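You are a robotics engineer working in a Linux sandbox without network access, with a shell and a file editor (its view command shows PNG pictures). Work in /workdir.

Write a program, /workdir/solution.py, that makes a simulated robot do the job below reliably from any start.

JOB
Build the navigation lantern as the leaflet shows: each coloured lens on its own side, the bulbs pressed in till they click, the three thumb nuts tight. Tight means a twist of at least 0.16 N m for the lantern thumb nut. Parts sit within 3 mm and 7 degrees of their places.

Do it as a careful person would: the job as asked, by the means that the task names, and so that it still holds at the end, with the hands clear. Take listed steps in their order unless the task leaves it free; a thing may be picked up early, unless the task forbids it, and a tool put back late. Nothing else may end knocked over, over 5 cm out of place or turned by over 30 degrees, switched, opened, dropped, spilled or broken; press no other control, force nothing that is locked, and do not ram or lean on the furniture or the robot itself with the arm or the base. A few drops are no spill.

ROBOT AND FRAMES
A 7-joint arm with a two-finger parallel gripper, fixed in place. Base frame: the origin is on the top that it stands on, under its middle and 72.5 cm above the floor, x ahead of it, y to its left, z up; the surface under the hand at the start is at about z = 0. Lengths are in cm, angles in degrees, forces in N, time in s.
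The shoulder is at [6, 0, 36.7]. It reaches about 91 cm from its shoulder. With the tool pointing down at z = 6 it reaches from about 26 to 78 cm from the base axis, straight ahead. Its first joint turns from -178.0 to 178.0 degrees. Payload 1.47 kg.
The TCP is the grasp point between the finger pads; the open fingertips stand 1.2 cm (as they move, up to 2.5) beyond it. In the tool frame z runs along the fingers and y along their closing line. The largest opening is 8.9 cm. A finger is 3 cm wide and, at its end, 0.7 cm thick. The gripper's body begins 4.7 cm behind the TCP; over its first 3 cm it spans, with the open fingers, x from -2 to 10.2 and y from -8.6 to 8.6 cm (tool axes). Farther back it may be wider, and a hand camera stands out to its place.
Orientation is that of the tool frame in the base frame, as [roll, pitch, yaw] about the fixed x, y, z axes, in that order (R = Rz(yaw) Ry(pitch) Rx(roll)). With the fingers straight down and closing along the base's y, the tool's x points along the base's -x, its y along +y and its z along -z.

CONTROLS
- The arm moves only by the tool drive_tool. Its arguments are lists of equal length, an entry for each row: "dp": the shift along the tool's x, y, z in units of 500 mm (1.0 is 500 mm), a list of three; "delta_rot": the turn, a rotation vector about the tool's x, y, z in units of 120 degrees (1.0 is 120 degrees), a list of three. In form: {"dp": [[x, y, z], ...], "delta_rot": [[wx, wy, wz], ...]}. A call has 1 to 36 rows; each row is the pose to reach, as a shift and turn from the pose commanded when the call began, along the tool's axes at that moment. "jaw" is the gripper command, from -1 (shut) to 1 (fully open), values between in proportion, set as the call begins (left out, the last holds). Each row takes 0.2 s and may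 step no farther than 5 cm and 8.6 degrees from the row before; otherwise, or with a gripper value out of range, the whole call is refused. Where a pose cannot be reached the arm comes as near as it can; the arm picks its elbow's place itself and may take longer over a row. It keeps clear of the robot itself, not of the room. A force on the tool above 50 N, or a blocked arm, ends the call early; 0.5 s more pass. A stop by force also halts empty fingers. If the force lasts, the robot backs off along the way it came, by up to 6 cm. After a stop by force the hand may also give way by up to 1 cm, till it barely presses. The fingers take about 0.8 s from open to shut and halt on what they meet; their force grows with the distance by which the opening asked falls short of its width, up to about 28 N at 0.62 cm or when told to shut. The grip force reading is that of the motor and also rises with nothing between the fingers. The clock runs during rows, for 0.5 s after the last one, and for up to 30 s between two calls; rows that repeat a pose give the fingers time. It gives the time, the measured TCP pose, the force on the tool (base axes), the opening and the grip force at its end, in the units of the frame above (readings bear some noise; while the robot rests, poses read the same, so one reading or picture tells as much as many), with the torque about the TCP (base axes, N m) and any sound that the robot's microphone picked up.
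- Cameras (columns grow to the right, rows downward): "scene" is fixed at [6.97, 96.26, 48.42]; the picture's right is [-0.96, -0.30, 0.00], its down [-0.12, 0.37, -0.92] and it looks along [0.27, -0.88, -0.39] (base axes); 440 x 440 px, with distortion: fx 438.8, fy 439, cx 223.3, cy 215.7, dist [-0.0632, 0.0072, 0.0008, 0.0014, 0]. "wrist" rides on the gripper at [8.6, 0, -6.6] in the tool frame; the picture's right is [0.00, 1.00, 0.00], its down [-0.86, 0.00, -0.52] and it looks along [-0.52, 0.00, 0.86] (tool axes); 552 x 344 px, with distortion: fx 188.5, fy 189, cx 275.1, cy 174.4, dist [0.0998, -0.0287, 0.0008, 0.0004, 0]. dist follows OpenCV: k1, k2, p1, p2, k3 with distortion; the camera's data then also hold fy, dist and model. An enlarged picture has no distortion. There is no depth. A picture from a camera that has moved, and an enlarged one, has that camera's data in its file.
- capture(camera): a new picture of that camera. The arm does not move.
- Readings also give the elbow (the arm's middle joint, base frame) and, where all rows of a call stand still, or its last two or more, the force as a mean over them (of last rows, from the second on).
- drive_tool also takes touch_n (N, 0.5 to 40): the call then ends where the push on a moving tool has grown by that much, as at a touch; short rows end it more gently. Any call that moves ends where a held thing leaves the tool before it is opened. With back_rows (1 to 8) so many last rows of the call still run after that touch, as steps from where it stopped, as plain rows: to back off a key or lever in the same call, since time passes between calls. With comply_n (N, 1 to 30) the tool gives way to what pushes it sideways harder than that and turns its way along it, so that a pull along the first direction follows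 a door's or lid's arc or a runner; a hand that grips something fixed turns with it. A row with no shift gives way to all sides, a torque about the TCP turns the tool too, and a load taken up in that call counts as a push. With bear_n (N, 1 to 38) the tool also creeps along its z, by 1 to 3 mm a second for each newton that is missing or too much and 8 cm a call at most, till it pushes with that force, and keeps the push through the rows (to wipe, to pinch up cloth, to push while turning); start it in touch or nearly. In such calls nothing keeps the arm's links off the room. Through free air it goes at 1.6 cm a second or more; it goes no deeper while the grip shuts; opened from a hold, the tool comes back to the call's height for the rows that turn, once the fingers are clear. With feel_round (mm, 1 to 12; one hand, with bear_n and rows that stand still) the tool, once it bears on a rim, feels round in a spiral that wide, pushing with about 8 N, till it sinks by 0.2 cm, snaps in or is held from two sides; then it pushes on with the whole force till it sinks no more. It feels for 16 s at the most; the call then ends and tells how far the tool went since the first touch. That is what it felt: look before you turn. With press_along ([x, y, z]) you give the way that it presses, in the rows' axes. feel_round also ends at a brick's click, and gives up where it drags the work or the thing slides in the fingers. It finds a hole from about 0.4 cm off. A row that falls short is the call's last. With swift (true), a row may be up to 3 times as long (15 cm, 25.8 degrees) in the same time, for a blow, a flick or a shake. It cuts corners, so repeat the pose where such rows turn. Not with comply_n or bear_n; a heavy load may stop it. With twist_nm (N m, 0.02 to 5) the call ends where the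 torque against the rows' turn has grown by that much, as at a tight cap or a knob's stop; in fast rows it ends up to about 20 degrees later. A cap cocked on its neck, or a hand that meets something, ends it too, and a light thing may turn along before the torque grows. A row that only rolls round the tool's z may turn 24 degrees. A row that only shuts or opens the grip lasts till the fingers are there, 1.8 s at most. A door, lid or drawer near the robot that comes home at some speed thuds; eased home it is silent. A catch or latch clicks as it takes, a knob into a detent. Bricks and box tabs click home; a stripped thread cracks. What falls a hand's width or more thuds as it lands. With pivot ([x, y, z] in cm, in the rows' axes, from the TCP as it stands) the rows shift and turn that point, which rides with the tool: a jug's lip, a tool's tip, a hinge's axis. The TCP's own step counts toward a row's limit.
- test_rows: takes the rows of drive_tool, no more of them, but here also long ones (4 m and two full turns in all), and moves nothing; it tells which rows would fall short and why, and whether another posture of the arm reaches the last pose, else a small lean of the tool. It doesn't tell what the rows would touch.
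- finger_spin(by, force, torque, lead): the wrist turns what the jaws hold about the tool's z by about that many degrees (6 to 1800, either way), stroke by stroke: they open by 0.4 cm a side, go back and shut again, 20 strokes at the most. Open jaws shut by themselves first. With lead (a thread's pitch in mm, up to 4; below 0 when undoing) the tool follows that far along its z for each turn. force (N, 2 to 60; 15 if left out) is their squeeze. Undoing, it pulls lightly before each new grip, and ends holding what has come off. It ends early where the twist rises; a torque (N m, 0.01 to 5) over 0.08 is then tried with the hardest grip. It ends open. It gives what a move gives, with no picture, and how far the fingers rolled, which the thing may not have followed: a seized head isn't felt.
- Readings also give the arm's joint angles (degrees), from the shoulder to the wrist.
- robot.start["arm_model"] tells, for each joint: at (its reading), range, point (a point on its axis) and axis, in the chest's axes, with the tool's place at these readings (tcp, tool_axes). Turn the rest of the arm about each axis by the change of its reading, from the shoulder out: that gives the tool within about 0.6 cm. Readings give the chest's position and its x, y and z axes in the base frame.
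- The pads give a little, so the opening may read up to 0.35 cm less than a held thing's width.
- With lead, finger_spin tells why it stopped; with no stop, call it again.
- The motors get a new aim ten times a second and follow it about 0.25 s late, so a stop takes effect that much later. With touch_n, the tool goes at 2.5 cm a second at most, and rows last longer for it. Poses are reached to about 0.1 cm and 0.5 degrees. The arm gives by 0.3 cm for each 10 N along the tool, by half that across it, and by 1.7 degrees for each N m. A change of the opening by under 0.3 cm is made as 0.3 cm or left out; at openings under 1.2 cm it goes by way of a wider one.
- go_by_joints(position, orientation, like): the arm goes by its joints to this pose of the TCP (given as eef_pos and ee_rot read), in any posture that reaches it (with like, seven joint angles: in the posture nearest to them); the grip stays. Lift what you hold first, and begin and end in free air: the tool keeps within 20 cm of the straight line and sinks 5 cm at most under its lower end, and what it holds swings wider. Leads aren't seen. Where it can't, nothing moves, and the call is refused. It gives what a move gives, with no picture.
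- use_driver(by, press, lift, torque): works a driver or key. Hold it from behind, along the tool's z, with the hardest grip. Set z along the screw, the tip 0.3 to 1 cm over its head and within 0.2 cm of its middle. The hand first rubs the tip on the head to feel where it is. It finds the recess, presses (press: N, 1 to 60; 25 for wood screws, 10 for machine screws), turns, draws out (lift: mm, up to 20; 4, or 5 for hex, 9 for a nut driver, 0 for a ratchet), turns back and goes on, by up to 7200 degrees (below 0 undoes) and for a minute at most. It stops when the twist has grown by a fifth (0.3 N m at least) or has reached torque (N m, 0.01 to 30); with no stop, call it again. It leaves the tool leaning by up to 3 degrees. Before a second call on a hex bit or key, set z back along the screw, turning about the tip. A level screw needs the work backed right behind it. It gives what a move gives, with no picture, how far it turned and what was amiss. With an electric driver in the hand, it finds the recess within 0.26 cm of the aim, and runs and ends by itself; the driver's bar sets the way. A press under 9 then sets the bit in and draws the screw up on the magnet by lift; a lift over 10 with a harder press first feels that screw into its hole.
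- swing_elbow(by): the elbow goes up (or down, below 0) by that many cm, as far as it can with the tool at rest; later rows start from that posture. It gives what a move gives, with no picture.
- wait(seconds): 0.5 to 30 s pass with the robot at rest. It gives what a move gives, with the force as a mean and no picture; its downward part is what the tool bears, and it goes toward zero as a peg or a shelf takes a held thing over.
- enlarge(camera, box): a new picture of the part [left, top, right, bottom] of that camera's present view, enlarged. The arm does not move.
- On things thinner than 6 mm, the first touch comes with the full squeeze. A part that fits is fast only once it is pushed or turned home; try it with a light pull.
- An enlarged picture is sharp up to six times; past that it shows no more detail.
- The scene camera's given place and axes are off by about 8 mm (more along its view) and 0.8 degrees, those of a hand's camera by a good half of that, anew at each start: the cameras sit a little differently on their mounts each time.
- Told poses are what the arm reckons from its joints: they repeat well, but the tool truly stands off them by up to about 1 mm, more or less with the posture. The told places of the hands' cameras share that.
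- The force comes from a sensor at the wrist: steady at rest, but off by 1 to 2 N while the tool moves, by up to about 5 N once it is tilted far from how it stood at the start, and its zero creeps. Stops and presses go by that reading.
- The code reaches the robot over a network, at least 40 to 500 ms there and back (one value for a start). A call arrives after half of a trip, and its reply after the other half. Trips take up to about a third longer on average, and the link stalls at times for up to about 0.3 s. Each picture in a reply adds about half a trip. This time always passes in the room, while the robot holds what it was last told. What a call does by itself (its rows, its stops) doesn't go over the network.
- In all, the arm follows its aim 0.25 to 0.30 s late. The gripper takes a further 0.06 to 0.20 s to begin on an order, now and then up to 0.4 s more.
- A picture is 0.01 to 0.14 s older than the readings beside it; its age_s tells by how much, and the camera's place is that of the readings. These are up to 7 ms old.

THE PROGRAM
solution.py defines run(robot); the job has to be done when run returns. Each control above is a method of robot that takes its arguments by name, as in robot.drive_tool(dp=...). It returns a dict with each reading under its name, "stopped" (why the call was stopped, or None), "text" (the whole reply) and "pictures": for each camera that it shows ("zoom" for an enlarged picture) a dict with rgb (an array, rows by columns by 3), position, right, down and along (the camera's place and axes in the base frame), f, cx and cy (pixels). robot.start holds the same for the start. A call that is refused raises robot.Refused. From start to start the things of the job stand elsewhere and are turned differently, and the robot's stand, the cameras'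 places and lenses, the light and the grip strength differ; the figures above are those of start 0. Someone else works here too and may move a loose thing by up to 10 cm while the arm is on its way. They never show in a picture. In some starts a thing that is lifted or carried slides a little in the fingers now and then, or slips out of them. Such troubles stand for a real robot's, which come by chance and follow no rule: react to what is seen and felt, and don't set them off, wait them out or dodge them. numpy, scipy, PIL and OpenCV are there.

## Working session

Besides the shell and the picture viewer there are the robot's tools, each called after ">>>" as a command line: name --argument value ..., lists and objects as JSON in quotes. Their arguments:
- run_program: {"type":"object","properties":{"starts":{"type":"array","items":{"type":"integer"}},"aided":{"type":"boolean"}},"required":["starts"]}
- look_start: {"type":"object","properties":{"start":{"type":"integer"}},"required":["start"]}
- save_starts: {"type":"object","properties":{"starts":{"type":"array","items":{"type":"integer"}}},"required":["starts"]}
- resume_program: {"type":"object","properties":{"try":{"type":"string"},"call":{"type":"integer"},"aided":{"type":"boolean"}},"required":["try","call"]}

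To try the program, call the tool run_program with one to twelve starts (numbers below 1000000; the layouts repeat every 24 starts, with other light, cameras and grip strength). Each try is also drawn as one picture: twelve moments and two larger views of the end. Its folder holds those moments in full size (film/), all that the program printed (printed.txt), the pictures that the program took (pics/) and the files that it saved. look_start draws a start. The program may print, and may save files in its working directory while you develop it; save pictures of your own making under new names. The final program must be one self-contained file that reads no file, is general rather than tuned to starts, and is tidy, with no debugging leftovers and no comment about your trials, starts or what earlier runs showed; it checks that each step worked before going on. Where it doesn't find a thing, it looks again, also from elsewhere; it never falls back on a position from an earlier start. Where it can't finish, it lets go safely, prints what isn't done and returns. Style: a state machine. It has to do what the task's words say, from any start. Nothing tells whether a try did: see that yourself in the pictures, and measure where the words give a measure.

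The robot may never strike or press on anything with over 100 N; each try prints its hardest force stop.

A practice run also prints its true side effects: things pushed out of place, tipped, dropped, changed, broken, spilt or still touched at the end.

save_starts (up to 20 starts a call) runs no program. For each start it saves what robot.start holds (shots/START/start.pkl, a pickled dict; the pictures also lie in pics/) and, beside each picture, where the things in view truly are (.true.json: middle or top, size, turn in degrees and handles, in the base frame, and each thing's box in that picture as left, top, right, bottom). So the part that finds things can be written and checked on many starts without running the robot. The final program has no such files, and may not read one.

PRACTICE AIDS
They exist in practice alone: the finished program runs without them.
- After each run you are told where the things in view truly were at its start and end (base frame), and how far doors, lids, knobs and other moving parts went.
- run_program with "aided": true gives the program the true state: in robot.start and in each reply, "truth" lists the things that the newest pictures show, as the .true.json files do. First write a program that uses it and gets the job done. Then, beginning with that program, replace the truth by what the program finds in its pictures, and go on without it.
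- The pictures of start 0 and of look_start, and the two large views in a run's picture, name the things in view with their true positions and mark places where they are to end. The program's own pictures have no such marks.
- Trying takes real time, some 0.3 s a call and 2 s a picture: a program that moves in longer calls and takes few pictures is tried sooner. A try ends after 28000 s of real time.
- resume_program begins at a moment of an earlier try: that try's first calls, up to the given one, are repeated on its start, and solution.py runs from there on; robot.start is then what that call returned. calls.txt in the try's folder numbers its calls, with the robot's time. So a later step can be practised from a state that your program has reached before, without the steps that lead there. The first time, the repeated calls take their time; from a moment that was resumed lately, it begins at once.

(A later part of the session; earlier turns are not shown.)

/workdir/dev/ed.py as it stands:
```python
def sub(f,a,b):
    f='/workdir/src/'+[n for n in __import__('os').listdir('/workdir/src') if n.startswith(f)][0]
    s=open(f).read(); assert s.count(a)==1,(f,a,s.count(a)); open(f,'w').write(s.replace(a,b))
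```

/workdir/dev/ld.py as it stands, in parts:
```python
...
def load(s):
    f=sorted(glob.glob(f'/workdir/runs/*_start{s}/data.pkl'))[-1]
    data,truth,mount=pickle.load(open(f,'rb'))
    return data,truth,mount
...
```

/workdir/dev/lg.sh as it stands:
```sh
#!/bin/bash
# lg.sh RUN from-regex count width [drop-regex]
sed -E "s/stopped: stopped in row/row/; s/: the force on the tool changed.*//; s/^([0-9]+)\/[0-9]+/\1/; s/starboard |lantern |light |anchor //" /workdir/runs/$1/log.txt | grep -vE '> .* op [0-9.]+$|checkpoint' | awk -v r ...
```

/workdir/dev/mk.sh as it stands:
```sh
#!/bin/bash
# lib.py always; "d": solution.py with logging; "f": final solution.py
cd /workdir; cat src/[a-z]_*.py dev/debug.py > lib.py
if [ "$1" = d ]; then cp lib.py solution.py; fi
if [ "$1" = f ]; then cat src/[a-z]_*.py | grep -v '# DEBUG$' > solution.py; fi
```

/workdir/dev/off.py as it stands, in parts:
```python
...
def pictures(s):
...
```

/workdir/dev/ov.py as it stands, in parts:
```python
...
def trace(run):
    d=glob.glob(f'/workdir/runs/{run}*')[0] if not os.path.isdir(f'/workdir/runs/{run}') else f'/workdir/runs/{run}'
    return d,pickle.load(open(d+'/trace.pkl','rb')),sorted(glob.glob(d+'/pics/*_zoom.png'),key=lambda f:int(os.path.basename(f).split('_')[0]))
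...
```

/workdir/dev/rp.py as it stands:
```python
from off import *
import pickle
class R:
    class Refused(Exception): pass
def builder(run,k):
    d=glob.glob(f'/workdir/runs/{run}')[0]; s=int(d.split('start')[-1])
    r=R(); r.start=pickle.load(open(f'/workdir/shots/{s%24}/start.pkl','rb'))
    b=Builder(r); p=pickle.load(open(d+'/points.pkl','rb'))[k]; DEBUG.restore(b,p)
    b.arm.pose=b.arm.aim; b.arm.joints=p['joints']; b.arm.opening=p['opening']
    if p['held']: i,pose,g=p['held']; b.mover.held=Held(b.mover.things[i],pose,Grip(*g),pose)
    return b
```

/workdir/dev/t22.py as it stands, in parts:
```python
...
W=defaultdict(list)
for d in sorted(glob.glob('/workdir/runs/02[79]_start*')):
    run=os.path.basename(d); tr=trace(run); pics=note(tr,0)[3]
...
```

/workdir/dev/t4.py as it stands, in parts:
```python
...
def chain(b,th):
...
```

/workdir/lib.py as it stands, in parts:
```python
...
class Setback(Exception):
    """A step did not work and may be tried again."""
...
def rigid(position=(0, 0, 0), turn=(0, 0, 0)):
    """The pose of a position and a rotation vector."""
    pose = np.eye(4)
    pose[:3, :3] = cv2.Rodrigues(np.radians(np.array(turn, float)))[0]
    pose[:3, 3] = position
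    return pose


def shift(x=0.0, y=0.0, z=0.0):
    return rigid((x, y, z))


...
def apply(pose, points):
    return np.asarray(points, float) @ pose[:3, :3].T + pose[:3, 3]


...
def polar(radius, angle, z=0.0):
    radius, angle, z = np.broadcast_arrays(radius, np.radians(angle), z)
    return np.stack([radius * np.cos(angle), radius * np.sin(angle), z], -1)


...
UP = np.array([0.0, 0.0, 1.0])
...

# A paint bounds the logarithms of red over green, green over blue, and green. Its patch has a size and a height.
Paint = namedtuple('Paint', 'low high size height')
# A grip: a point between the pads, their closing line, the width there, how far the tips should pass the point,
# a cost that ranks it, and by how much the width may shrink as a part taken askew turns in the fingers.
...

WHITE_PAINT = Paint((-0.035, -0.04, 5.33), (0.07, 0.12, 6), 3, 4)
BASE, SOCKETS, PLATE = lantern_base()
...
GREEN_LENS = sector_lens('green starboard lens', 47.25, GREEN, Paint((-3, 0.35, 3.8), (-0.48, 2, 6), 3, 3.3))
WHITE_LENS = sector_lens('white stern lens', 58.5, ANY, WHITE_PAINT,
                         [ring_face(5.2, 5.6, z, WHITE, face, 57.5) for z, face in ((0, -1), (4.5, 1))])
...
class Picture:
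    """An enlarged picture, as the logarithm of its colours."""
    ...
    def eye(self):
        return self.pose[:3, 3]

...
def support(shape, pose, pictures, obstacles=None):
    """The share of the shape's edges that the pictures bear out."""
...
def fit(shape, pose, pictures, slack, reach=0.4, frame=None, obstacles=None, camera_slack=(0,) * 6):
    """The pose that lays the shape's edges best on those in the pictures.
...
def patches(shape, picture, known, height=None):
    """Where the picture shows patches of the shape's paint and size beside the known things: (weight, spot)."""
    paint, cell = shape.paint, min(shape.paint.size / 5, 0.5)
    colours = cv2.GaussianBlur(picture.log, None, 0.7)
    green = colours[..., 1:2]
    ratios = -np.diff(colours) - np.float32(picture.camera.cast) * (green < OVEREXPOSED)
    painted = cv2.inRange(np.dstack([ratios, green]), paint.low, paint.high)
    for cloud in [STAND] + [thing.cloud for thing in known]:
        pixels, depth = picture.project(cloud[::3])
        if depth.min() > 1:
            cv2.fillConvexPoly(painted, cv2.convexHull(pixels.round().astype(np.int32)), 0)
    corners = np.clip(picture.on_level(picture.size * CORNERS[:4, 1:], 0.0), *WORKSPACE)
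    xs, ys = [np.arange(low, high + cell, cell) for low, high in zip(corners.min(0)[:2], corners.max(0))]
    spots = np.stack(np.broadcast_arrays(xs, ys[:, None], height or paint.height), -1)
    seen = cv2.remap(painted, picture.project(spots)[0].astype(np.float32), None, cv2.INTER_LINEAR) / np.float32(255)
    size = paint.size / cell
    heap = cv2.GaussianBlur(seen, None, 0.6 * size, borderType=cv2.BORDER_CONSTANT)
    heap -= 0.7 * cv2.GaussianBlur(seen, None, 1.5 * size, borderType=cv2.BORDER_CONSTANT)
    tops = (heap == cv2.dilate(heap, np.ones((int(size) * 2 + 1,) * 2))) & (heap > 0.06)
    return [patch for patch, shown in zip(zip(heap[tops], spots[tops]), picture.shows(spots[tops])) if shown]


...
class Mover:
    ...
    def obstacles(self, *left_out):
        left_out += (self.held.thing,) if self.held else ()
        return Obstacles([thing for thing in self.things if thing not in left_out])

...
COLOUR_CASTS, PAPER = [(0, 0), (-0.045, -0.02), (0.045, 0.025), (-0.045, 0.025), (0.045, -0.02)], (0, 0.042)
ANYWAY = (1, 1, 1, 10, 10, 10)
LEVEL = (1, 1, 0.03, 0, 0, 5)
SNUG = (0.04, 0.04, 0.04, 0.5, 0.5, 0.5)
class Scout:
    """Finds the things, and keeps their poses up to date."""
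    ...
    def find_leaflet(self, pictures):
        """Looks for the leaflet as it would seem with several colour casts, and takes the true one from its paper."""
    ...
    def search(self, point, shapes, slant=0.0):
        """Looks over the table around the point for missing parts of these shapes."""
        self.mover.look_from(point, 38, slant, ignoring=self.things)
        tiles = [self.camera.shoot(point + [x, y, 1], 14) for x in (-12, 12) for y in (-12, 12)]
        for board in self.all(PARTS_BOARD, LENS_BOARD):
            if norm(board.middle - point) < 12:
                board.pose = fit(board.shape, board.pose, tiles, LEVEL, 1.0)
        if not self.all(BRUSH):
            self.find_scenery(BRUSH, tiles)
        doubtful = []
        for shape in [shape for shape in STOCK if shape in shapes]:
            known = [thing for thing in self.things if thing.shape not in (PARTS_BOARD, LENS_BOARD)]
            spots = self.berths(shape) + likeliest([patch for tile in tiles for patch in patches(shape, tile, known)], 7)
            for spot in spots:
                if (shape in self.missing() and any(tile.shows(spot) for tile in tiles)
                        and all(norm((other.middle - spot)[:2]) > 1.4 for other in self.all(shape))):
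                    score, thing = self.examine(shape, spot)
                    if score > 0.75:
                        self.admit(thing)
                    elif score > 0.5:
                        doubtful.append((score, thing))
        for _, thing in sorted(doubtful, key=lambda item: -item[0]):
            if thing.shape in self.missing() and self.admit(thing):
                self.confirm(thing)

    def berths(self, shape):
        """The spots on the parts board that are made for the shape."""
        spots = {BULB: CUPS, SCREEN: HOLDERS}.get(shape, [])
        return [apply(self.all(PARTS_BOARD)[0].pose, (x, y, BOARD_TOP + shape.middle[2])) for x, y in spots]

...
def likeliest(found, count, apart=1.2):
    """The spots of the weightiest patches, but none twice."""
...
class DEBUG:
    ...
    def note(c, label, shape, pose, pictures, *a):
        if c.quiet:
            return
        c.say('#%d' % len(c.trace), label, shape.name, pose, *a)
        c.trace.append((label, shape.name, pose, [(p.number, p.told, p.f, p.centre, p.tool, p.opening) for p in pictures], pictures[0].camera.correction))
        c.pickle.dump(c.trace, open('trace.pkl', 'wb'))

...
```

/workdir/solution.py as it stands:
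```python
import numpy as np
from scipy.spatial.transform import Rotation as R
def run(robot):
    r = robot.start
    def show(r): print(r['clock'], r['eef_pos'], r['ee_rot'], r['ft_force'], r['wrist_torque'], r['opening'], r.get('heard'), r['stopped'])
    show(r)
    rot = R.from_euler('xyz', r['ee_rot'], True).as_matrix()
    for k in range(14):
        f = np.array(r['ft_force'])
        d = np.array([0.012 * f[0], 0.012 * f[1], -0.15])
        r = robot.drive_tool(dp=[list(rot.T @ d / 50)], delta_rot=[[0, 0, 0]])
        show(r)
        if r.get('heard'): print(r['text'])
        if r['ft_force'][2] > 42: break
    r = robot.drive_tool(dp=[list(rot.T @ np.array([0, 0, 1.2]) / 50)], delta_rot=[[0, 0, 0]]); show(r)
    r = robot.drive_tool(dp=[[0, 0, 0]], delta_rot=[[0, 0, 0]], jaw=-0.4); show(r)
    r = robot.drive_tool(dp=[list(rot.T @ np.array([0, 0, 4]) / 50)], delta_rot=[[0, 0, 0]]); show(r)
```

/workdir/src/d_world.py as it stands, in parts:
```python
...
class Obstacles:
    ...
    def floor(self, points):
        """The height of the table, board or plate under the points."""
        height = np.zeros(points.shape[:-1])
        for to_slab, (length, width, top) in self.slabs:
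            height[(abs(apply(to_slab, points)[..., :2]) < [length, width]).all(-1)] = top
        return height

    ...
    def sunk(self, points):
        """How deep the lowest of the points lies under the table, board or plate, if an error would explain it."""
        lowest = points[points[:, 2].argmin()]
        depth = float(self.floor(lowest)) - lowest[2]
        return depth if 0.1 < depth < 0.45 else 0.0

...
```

```bash
cd /workdir/dev; cat > e48.py <<'EOF'
from ed import sub
sub('h_', """        for reach in (0.8, 0.3, 0.1):
            base.pose = fit(SOCKETS, shift(z=-base.pose[2, 3]) @ base.pose, pictures, (2, 2, 0.05, 0, 0, 5), reach,
                            camera_slack=(0.5, 0.5, 0.5, 0.7, 0.7, 0.7))
        scores = [support(SOCKETS, base.pose, [picture]) for picture in pictures]
        DEBUG.note('calibrated', SOCKETS, base.pose, pictures, *scores, self.camera.correction)  # DEBUG
        if sorted(scores)[1] < 0.5:
            self.camera.correction = np.eye(4)
            raise Setback('the views of the base do not agree')
""", """        results = []
        for guess in [0 * UP, *polar(0.7, range(0, 360, 45)), *polar(1.3, range(0, 360, 45))]:
            self.camera.correction, pose = rigid(guess), rigid(pictures[0].told[:3, :3] @ guess) @ base.pose
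            for reach in (0.8, 0.3, 0.1):
                pose = fit(SOCKETS, shift(z=-pose[2, 3]) @ pose, pictures, (2, 2, 0.05, 0, 0, 5), reach,
                           camera_slack=(0.5, 0.5, 0.5, 0.7, 0.7, 0.7))
            scores = sorted(support(SOCKETS, pose, [picture]) for picture in pictures)
            results.append((scores[1], pose, self.camera.correction))
            if scores[0] > 0.7:
                break
        score, base.pose, self.camera.correction = max(results, key=lambda result: result[0])
        DEBUG.note('calibrated', SOCKETS, base.pose, pictures, score, len(results), self.camera.correction)  # DEBUG
        if score < 0.5:
            self.camera.correction = np.eye(4)
            raise Setback('the views of the base do not agree')
""")
EOF
python e48.py; ./mk.sh; ./lg.sh 029_start43 "bulb" 400 130 | grep -B2 "not where it was" | head -12;  ./lg.sh 029_start29 "round lens" 400 130 | grep -B1 "gone from" | head -8; ./lg.sh 029_start30 "PICK" 900 190 | grep -B3 "did not come up" | head -12
```

```text
269 == PICK 2
283 #62 last look bulb (54.20 -31.46 1.61|h-90.4 t90.1) 0.57 [0.11 -0.57 0.04]
283 SETBACK the bulb is not where it was
--
294 == PICK 2
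309 #64 last look bulb (54.18 -31.35 1.66|h-90.8 t90.0) 0.60 [0.05 -0.45 0.04]
309 SETBACK the bulb is not where it was
--
320 == PICK 2
334 #66 last look bulb (54.18 -31.38 1.55|h89.2 t89.7) 0.81 [0.12 -0.5 0.06]
334 SETBACK the bulb is not where it was
--
435 #66 inspect bulb (30.84 -67.53 0.41|h47.7 t43.9) 0.05 [0.05 0.01]
435 SETBACK the bulb has gone from its place
--
1061 #170 inspect round lens (28.31 -91.90 3.16|h4.3 t88.2) 0.26 [0.26 0]
1061 SETBACK the round lens has gone from its place
--
1086 #176 inspect round lens (29.05 -92.20 2.42|h-2.8 t83.8) 0.35 [0.35 0.18]
1086 SETBACK the round lens has gone from its place
462 #78 last look screen (19.31 -20.45 0.84|h0.2 t0.1) 0.87 [-0.03 -0.05 0]
466 closed 0.29 0.30 lean 10.08
468    > [19.1 -20.5 10.6] F [0.5 -0.7 -0.5] op 0.00 row 3: the held thing left the tool; the stopped in row 3: the held thing left the tool; the commande
468 SETBACK the screen did not come up
--
833 #165 last look red port lens (52.07 -15.41 0.97|h-85.8 t0.2) 0.76 [-0.02 0.01 0.01]
836 closed 0.64 0.64 lean 0.24
838    > [52.5 -20.8 10.9] F [0.5 -0.8 -0.3] op 0.00 row 3: the held thing left the tool; the stopped in row 3: the held thing left the tool; the commande
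838 SETBACK the red port lens did not come up
```

```bash
cd /workdir/dev; ./lg.sh 029_start43 "#61" 22 130 "PICK|CHOOSE|RECOVER"; ./lg.sh 029_start29 "round lens" 900 130 | grep -E "round lens" | head -20; python ov.py 029_start43 61 62 66 65
```

```text
269 #61 inspect bulb (54.08 -30.89 1.57|h179.4 t90.0) 0.74 [0.72 0.74]
283 #62 last look bulb (54.20 -31.46 1.61|h-90.4 t90.1) 0.57 [0.11 -0.57 0.04]
283 SETBACK the bulb is not where it was
294 #63 inspect bulb (54.13 -30.90 1.62|h179.0 t89.9) 0.75 [0.75 0.73]
309 #64 last look bulb (54.18 -31.35 1.66|h-90.8 t90.0) 0.60 [0.05 -0.45 0.04]
309 SETBACK the bulb is not where it was
320 #65 inspect bulb (54.05 -30.88 1.49|h176.5 t89.5) 0.63 [0.62 0.63]
334 #66 last look bulb (54.18 -31.38 1.55|h89.2 t89.7) 0.81 [0.12 -0.5 0.06]
334 SETBACK the bulb is not where it was
342 travel True [-51 16 8 133 -113 -5 100] [-33 12 0 151 -8 -13 4]
347 #67 inspect bulb (54.08 -30.90 1.61|h0.5 t89.8) 0.73 [0.69 0.73]
361 #68 last look bulb (54.16 -31.32 1.65|h88.6 t89.9) 0.54 [0.09 -0.41 0.03]
361 SETBACK the bulb is not where it was
372 #69 inspect bulb (54.01 -30.86 1.41|h4.3 t89.5) 0.61 [0.59 0.61]
386 #70 last look bulb (54.14 -31.45 1.47|h89.1 t89.7) 0.79 [0.13 -0.58 0.06]
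386 SETBACK the bulb is not where it was
397 #71 inspect bulb (54.19 -30.98 1.77|h19.7 t88.2) 0.83 [0.82 0.83]
408 #72 last look bulb (54.21 -30.90 1.78|h89.6 t88.5) 0.75 [0.02 0.07 0.01]
412 closed 1.56 1.60 lean 38.52
413 == CARRY 2
413 #73 in hand bulb (54.13 -30.88 6.23|h90.5 t88.2) 0.76 0.76 0 [-0.04 -0.01 -0.04] [-0.24 0.31 -0.37]
421 travel True [7 54 -36 138 -2 -50 37] [-24 46 0 136 15 -52 1]
55 #9 examine round lens (27.03 -11.25 3.57|h-6.3 t91.4) 0.44
55 #10 examine round lens (61.66 -6.48 2.65|h-87.6 t86.4) 0.70
55 #11 examine round lens (2.41 -4.88 2.70|h122.2 t83.1) 0.30
55 #12 examine round lens (26.97 -10.62 3.79|h162.3 t89.0) 0.43
80 #14 inspect round lens (63.84 -6.21 1.88|h-127.8 t78.8) 0.18 [0.18 0.14]
920 #150 examine round lens (63.51 -49.28 2.13|h92.5 t69.4) 0.62
920 #151 examine round lens (25.01 -91.49 2.50|h176.3 t80.4) 0.58
920 #152 examine round lens (6.44 -89.54 2.74|h155.1 t91.0) 0.34
920 #153 examine round lens (28.79 -90.30 2.95|h176.0 t91.2) 0.75
1061 #170 inspect round lens (28.31 -91.90 3.16|h4.3 t88.2) 0.26 [0.26 0]
1061 SETBACK the round lens has gone from its place
1070 #171 examine round lens (52.04 -88.59 3.49|h11.8 t90.6) 0.68
1070 #172 examine round lens (16.43 -92.04 2.82|h-10.1 t89.8) 0.70
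1070 #173 examine round lens (58.32 -88.93 2.41|h153.2 t91.6) 0.68
1070 #174 examine round lens (17.91 -92.09 2.79|h3.6 t94.1) 0.72
1070 #175 examine round lens (30.61 -88.26 2.52|h-93.5 t78.0) 0.81
1086 #176 inspect round lens (29.05 -92.20 2.42|h-2.8 t83.8) 0.35 [0.35 0.18]
1086 SETBACK the round lens has gone from its place
1096 #177 examine round lens (21.88 -87.84 3.92|h-71.9 t76.4) 0.81
1107 #178 inspect round lens (20.97 -88.96 2.31|h-96.7 t66.8) 0.46 [0.46 0.23]
```

View /workdir/pics/v.png

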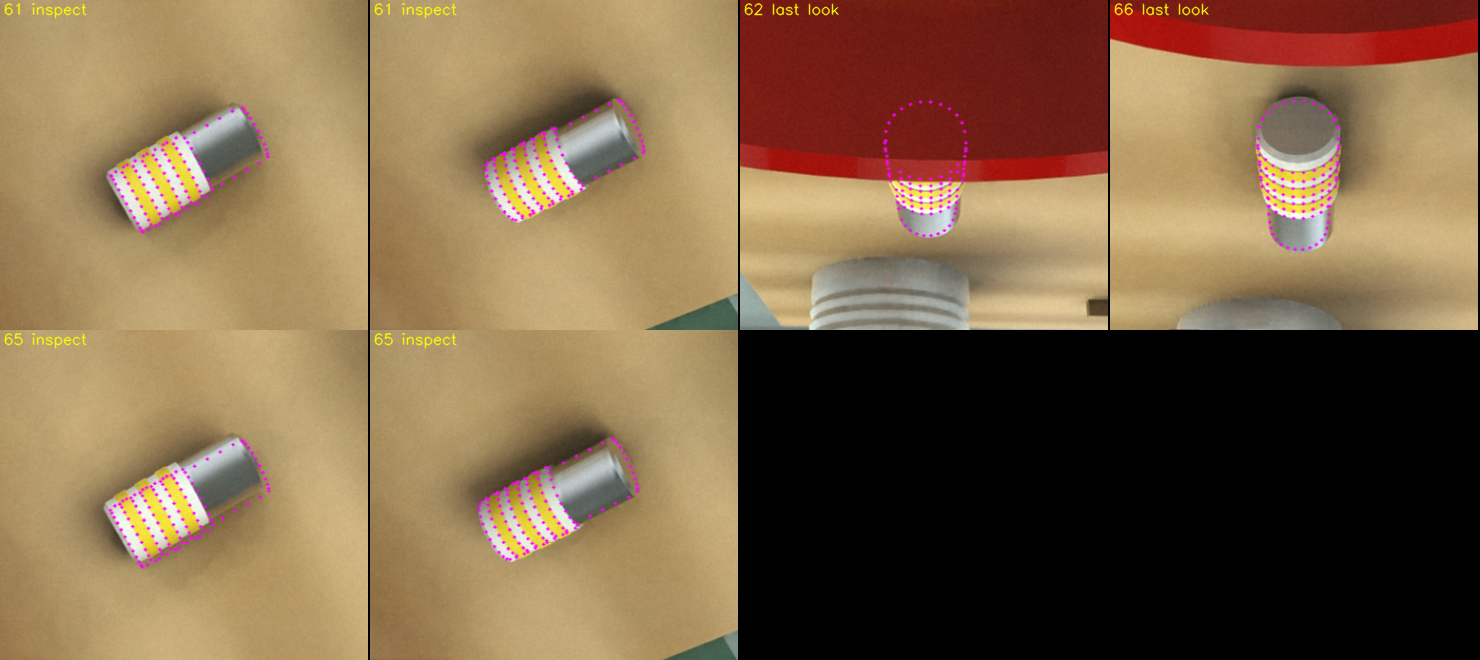

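```bash
cd /workdir/dev; cat > e49.py <<'EOF'
from ed import sub
sub('d_', """    def sunk(self, points):
        \"\"\"How deep the lowest of the points lies under the table, board or plate, if an error would explain it.\"\"\"
        lowest = points[points[:, 2].argmin()]
        depth = float(self.floor(lowest)) - lowest[2]
        return depth if 0.1 < depth < 0.45 else 0.0
""", """    def grounded(self, shape, pose):
        \"\"\"The pose moved up or down till it touches the table, board or plate, if it nearly does.\"\"\"
        lowest = min(apply(pose, shape.cloud), key=lambda point: point[2])
        depth = self.floor(lowest) - lowest[2]
        return shift(z=depth) @ pose if -0.3 < depth < 0.45 else pose
""")
sub('h_', "        thing.pose = shift(z=obstacles.sunk(apply(pose, shape.cloud))) @ pose\n", "        thing.pose = obstacles.grounded(shape, pose)\n")
EOF
python e49.py; ./mk.sh; ./lg.sh 029_start29 "#178" 900 130 | grep -E "round lens" | head -8; grep -h "scenery lens board" ../runs/029_start29/log.txt | cut -c1-100; python - <<'EOF'
import json,glob
for s in range(24):
    T={}
    for f in glob.glob(f'/workdir/shots/{s}/pics/000_*.true.json'):
        for t in json.load(open(f))['things']: T[t['name']]=t
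    t=T.get('round anchor lens'); print(s,t and (t['centre'],t['tilt']),end='; ')
EOF
python ov.py 029_start29 9r 10r 153r 175r
```

```text
1107 #178 inspect round lens (20.97 -88.96 2.31|h-96.7 t66.8) 0.46 [0.46 0.23]
1107 SETBACK no way to grasp the round lens
1128 #179 inspect round lens (21.15 -88.86 2.23|h-82.5 t63.9) 0.22 [0 0.22]
1128 SETBACK the round lens has gone from its place
1137 #180 examine round lens (45.41 -88.14 3.56|h-133.2 t81.3) 0.58
1137 #181 examine round lens (-10.48 -73.62 4.35|h102.1 t91.3) 0.46
1137 #182 examine round lens (28.98 -92.06 2.90|h-28.3 t89.7) 0.72
1137 #183 examine round lens (40.43 -88.13 2.58|h-78.0 t75.1) 0.65
43/85 #3 scenery lens board (31.38 -54.02 0.04|h-179.9 t0.0) 0.85
43/95 #4 scenery lens board (31.33 -5.03 0.04|h0.3 t0.0) 0.67
0 ([40.0, 21.6, 3.2], 0); 1 ([40.5, -9.4, 3.2], 0); 2 ([41.2, 22.1, 3.2], 0); 3 ([38.9, 23.8, 3.2], 0); 4 ([41.0, 23.5, 3.2], 0); 5 ([43.4, -15.5, 3.2], 0); 6 ([55.9, -43.7, 3.2], 0); 7 ([44.6, -3.8, 3.2], 0); 8 ([65.2, 6.0, 3.2], 0); 9 ([41.8, 36.7, 3.2], 0); 10 ([33.5, -18.4, 3.2], 0); 11 ([44.1, -23.0, 2.8], 13); 12 ([38.4, -11.2, 3.2], 0); 13 ([40.9, -0.9, 3.2], 0); 14 ([37.7, -9.8, 3.2], 0); 15 ([39.7, 9.2, 3.2], 0); 16 ([41.6, -1.3, 3.2], 0); 17 ([43.4, 56.1, 2.8], 13); 18 ([45.2, -22.9, 2.8], 13); 19 ([52.5, -39.3, 3.2], 0); 20 ([21.6, -11.5, 3.2], 0); 21 ([31.7, 6.0, 3.2], 0); 22 ([41.9, -11.8, 3.2], 0); 23 ([42.6, -22.1, 2.9], 14); 
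```

View /workdir/pics/v.png

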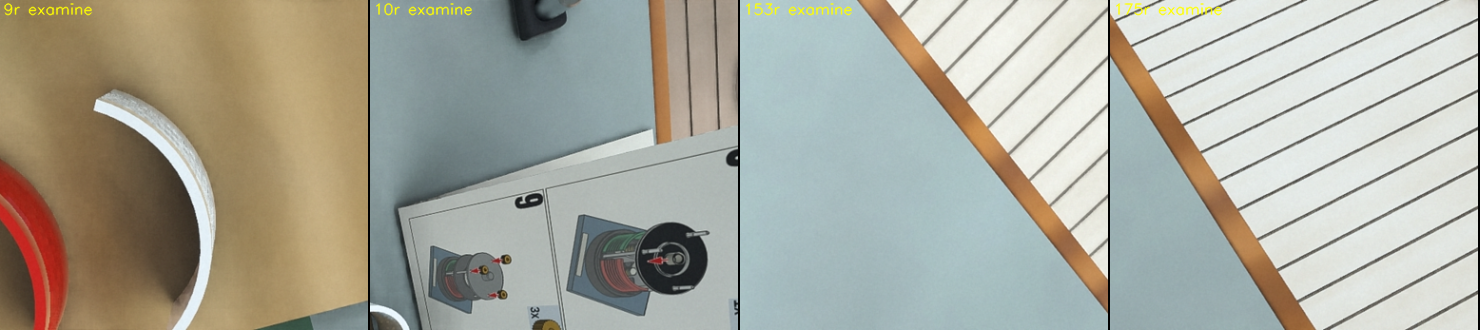

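```bash
cd /workdir/dev; cat > t26.py <<'EOF'
from rp import *
from ov import trace,note
import json
TR={}
for s in range(24):
    for f in glob.glob(f'/workdir/shots/{s}/pics/000_*.true.json'):
        for t in json.load(open(f))['things']: TR.setdefault(s,{})[t['name']+str(t['centre'])]=t
print([int(max(norm(np.array(t['centre'][:2])-[6,0]) for t in TR[s].values())) for s in range(24)])
def tiles_before(tr,k):
    d,t,files=tr; n=t[k][3][0][0]; cam=note(tr,k)[3][0].camera; ref=note(tr,k)[3][0]; out=[]
    for f in files[n-4:n]:
        j=json.load(open(f.replace('.png','.json'))); rgb=cv2.imread(f)[...,::-1].copy()
        p=Picture(dict(j,rgb=rgb),cam,ref.tool,ref.opening); p.rgb=rgb; out.append(p)
    return out
import types
for d in sorted(glob.glob('/workdir/runs/02[79]_start*')):
    run=os.path.basename(d); tr=trace(run); s=int(run[9:])%24
    ks=[i for i,t in enumerate(tr[1]) if t[0]=='examine']
    if not ks: continue
    tiles=tiles_before(tr,ks[0])
    pics=note(tr,0)[3]; sc=Scout(types.SimpleNamespace(arm=None,camera=pics[0].camera,things=[])); sc.find_leaflet(pics)
    out=[]
    for name,shape in (('round anchor lens',ROUND_LENS),('white stern lens',WHITE_LENS)):
      c=[np.array(t['centre']) for t in TR[s].values() if t['name']==name]
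      if not c: continue
      for cast in ((0,0),pics[0].camera.cast):
        tiles[0].camera.cast=cast
        out.append(round(float(max([a for p in tiles for a,sp in patches(shape,p,sc.things) if norm((sp-c[0])[:2])<3.2],default=0)),2))
    print(run[9:],out,end='; ')
    if run.endswith('29'): cv2.imwrite('/workdir/pics/v.png',np.hstack([cv2.resize(p.rgb,(380,380)) for p in tiles])[...,::-1])
EOF
OMP_NUM_THREADS=1 python t26.py 2>&1 | tail -5
```

```text
[53, 74, 57, 57, 49, 73, 74, 69, 73, 58, 79, 82, 74, 61, 73, 56, 60, 82, 79, 78, 73, 61, 70, 77]
10 [0.09, 0.09, 0.16, 0.16]; 11 [0.09, 0.09, 0.08, 0.08]; 12 [0.09, 0.09, 0.13, 0.13]; 13 [0.12, 0.12, 0.1, 0.16]; 14 [0.1, 0.11, 0.3, 0.3]; 16 [0.07, 0.07, 0.07, 0.07]; 2 [0.1, 0.09, 0.13, 0.12]; 20 [0.32, 0.32, 0.22, 0.22]; 23 [0.19, 0.17, 0.36, 0.36]; 3 [0.09, 0.09, 0.13, 0.11]; 7 [0.09, 0.09, 0.12, 0.13]; 8 [0.11, 0.11, 0.15, 0.15]; 24 [0.09, 0.09, 0.07, 0.13]; 28 [0.09, 0.09, 0.16, 0.16]; 29 [0.0, 0.07, 0.11, 0.11]; 30 [0.1, 0.1, 0.09, 0.09]; 33 [0.1, 0.1, 0.14, 0.14]; 39 [0.09, 0.09, 0.14, 0.14]; 41 [0.0, 0.0, 0.08, 0.08]; 42 [0.08, 0.08, 0.14, 0.14]; 43 [0.09, 0.09, 0.16, 0.17]; 45 [0.1, 0.1, 0.0, 0.0]; 46 [0.07, 0.08, 0.22, 0.22]; 
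```

```bash
cd /workdir/dev; cat > e50.py <<'EOF'
from ed import sub
sub('c_', """# A paint bounds the logarithms of red over green, green over blue, and green. Its patch has a size and a height.
Paint = namedtuple('Paint', 'low high size height')
""", """# A paint bounds the logarithms of red over green, green over blue, and green. Its patch has a size, a height over
# the table, and a least weight.
Paint = namedtuple('Paint', 'low high size height least', defaults=(0.06,))
""")
sub('c_', "WHITE_PAINT = Paint((-0.035, -0.04, 5.33), (0.07, 0.12, 6), 3, 4)", "WHITE_PAINT = Paint((-0.035, -0.04, 5.33), (0.07, 0.12, 6), 3, 4, 0.035)")
sub('f_', "& (heap > 0.06)", "& (heap > paint.least)")
sub('h_', """            spots = self.berths(shape) + likeliest([patch for tile in tiles for patch in patches(shape, tile, known)], 7)
            for spot in spots:
""", """            found = [(weight, spot) for tile in tiles for weight, spot in patches(shape, tile, known)
                     if norm((spot - self.arm.chain.shoulder)[:2]) < FARTHEST]
            for spot in self.berths(shape) + likeliest(found, 7):
""")
sub('h_', "ANYWAY = (1, 1, 1, 10, 10, 10)\n", "FARTHEST = 86.0\nANYWAY = (1, 1, 1, 10, 10, 10)\n")
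EOF
python e50.py; ./mk.sh d; echo "DEBUG.CAP=750" >> ../solution.py
```

```text
(no output)
```

>>> run_program --starts '[25]'

```text
start 25: the program ran to its end; ended at 469 s after 345 calls; force stops 0; side effects: none; picture: runs/031_start25/film.png
truly, at the start (base frame, cm): lantern base middle [38.9, -24.3, 7.5], turned 97.0 degrees; red port lens middle [19.0, -6.8, 3.2], turned -89.0 degrees; light screen middle [20.5, -40.5, 3.1], turned -90.0 degrees; white stern lens middle [23.2, 3.4, 3.2], turned -94.0 degrees; light screen middle [20.5, -48.5, 3.1], turned -90.0 degrees; green starboard lens middle [18.7, 6.7, 3.2], turned -89.0 degrees; light screen middle [20.5, -56.5, 3.1], turned -90.0 degrees; middle deck middle [35.8, -41.5, 2.6], turned 0.0 degrees; round anchor lens middle [40.5, -9.4, 3.2], turned 43.0 degrees; lantern top middle [37.8, 11.1, 2.9], turned 67.0 degrees; lantern bulb middle [46.7, -39.1, 1.3], turned 28.0 degrees; lantern bulb middle [37.0, -50.9, 1.7], turned 49.0 degrees; lantern bulb middle [42.6, -64.9, 0.8], turned -84.0 degrees; lantern bulb middle [30.8, -66.7, 0.8], turned -1.0 degrees; lantern thumb nut middle [38.7, -55.4, 1.7], turned -154.0 degrees; lantern thumb nut middle [40.0, -61.3, 1.7], turned 166.0 degrees
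truly, at the end (base frame, cm): lantern base middle [38.9, -24.3, 7.5], turned 97.0 degrees; red port lens middle [19.0, -6.8, 3.2], turned -89.0 degrees; light screen middle [41.6, -24.0, 5.6], turned -173.0 degrees; white stern lens middle [23.2, 3.4, 3.2], turned -94.0 degrees; light screen middle [37.5, -21.9, 5.6], turned -60.0 degrees; green starboard lens middle [18.7, 6.7, 3.2], turned -89.0 degrees; light screen middle [20.5, -56.5, 3.1], turned -90.0 degrees; middle deck middle [35.8, -41.6, 2.6], turned 0.0 degrees; round anchor lens middle [40.5, -9.4, 3.2], turned 43.0 degrees; lantern top middle [37.8, 11.1, 2.9], turned 67.0 degrees; lantern bulb middle [40.1, -21.8, 5.2], turned 80.0 degrees; lantern bulb middle [36.1, -24.7, 5.2], turned 66.0 degrees; lantern bulb middle [42.6, -64.9, 0.8], turned -84.0 degrees; lantern bulb middle [40.7, -26.4, 5.2], turned 61.0 degrees; lantern thumb nut middle [38.7, -55.4, 1.7], turned -154.0 degrees; lantern thumb nut middle [40.0, -61.3, 1.7], turned 166.0 degrees
Giving up: real time cap. Not done: light screen, green starboard lens, white stern lens, red port lens, middle deck, bulb, round anchor lens, lantern top, thumb nut, thumb nut, thumb nut, tightening the nuts.
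```

```bash
cd /workdir/dev; ./lg.sh 031_start25 "cast" 500 140 | grep -E "cast|calibrated|SETBACK|pressed|heard|with 15|check bulb|== PRESS|travel|unwound" | head -48; grep -h swing ../runs/031_start25/log.txt | awk '{print $3,$4,($7>3?"off":"ok")}' | sort | uniq -c;  grep -h swing ../runs/031_start25/log.txt | awk '$7>3' | cut -c1-120 | head
```

```text
8 cast [-4.98 -2.05]
38 #3 calibrated sockets (38.99 -24.44 0.02|h7.1 t0.0) 0.88 1 (-0.57 0.32 -0.25|h0.0 t0.4)
133 lower to -0.20 with 15 at 0.08 [-4.8 0.9 10]
136 #46 check bulb (40.21 -21.88 3.66|h-112.8 t1.1) 0.92 [-0.03 0.06 0.18] 0.23
143 == PRESS 0
151 pressed [40.3 -22 9.58] [-0.7 0.9 6.8]
152 pressed [40.3 -22 9.57] [-1.9 1.9 11.5]
153 pressed [40.4 -22 9.56] [-3.2 2.3 16]
154 pressed [40.4 -22 9.55] [-3.1 2.5 17.9]
154    > [40.3 -22 9.45] F [-5 3.7 22.4] op 0.00 heard: snap
156 #48 check bulb (40.27 -21.89 3.54|h-112.9 t0.8) 0.91 [0.03 0.05 0.07] 0.09
230 lower to -0.20 with 15 at 0.85 [0.6 0.5 0.1]
237 lower to -0.20 with 15 at 0.96 [0.3 0.8 0.3]
244 lower to -0.20 with 15 at 0.01 [0.2 0.5 -0.2]
247 #68 check bulb (36.26 -24.82 3.67|h-97.8 t0.6) 0.87 [0.05 -0.03 0.19] 0.21
252 == PRESS 1
261 pressed [36.2 -24.9 9.55] [-0.3 1.4 5.5]
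262 pressed [36.3 -24.9 9.54] [-0.6 1.8 9.1]
263 pressed [36.4 -24.9 9.54] [-3.3 2 14.5]
264    > [36.3 -24.9 9.44] F [-4.4 2.9 17] op 0.00 heard: snap
265 #70 check bulb (36.25 -24.78 3.60|h-97.9 t0.9) 0.89 [0.04 0.02 0.13] 0.14
348 lower to -0.20 with 15 at 0.07 [-0.3 0.6 0.8]
350 #84 check bulb (40.85 -26.50 3.60|h172.2 t0.9) 0.89 [0.03 0.06 0.13] 0.16
350 == PRESS 2
356 pressed [40.8 -26.5 9.57] [-1.7 1.6 7.3]
357 pressed [40.8 -26.5 9.57] [-2.5 2.1 11.4]
358 pressed [40.8 -26.5 9.57] [-3.8 2.1 13.8]
359 pressed [40.8 -26.5 9.56] [-5 2.9 20.2]
360 pressed [40.8 -26.6 9.55] [-5.6 3.2 22]
361 pressed [40.8 -26.6 9.53] [-5.6 2.7 24.9]
362    > [40.7 -26.6 9.46] F [-6.7 5.1 29] op 0.00 heard: snap
363 #85 check bulb (40.85 -26.53 3.56|h172.1 t0.8) 0.89 [0.02 0.03 0.09] 0.12
     11 True True off
     38 True True ok
31/37 swing True True 48 off 4 [-21 -1 0 144 2 48 8]
38/46 swing True True 42 off 6 [-54 7 0 129 23 55 51]
72/103 swing True True 91 off 6 [19 0 0 140 1 50 3]
140/221 swing True True 49 off 7 [-33 -3 0 139 0 44 -18]
143/224 swing True True 61 off 11 [-39 4 0 130 10 52 44]
252/407 swing True True 26 off 12 [-57 -2 0 140 26 49 60]
257/414 swing True True 46 off 4 [-39 6 0 145 0 28 14]
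300/482 swing True True 51 off 10 [-2 -1 0 137 -13 77 -15]
369/600 swing True True 37 off 5 [-70 4 0 136 0 40 -10]
372/604 swing True True 60 off 4 [-77 10 0 128 11 48 50]
```

```bash
cd /workdir; dev/mk.sh d; cat > dev/sm.sh <<'EOF'
#!/bin/bash
# sm.sh RUNPREFIX : one-line summaries
for r in /workdir/runs/$1_*; do
echo "${r##*start}: t=$(tail -1 $r/log.txt | cut -d' ' -f1) snaps=$(grep -c 'heard: snap' $r/log.txt) other=$(grep 'heard:' $r/log.txt | grep -v 'heard: snap' | grep -oE 'heard: [a-z]+' | cut -c8- | tr '\n' ' ') swingfail=$(grep -c 'swing .* False' $r/log.txt) unw=$(grep -c unwound $r/log.txt) | $(grep SETBACK $r/log.txt | sed -E 's/.*SETBACK (the )?//; s/starboard |lantern |light |anchor |thumb //' | cut -c1-34 | uniq -c | awk '{$1=($1>1?$1"x":""); printf "%s;", $0}' | cut -c1-${2:-330})"
done
EOF
chmod +x dev/sm.sh
```

```text
(no output)
```

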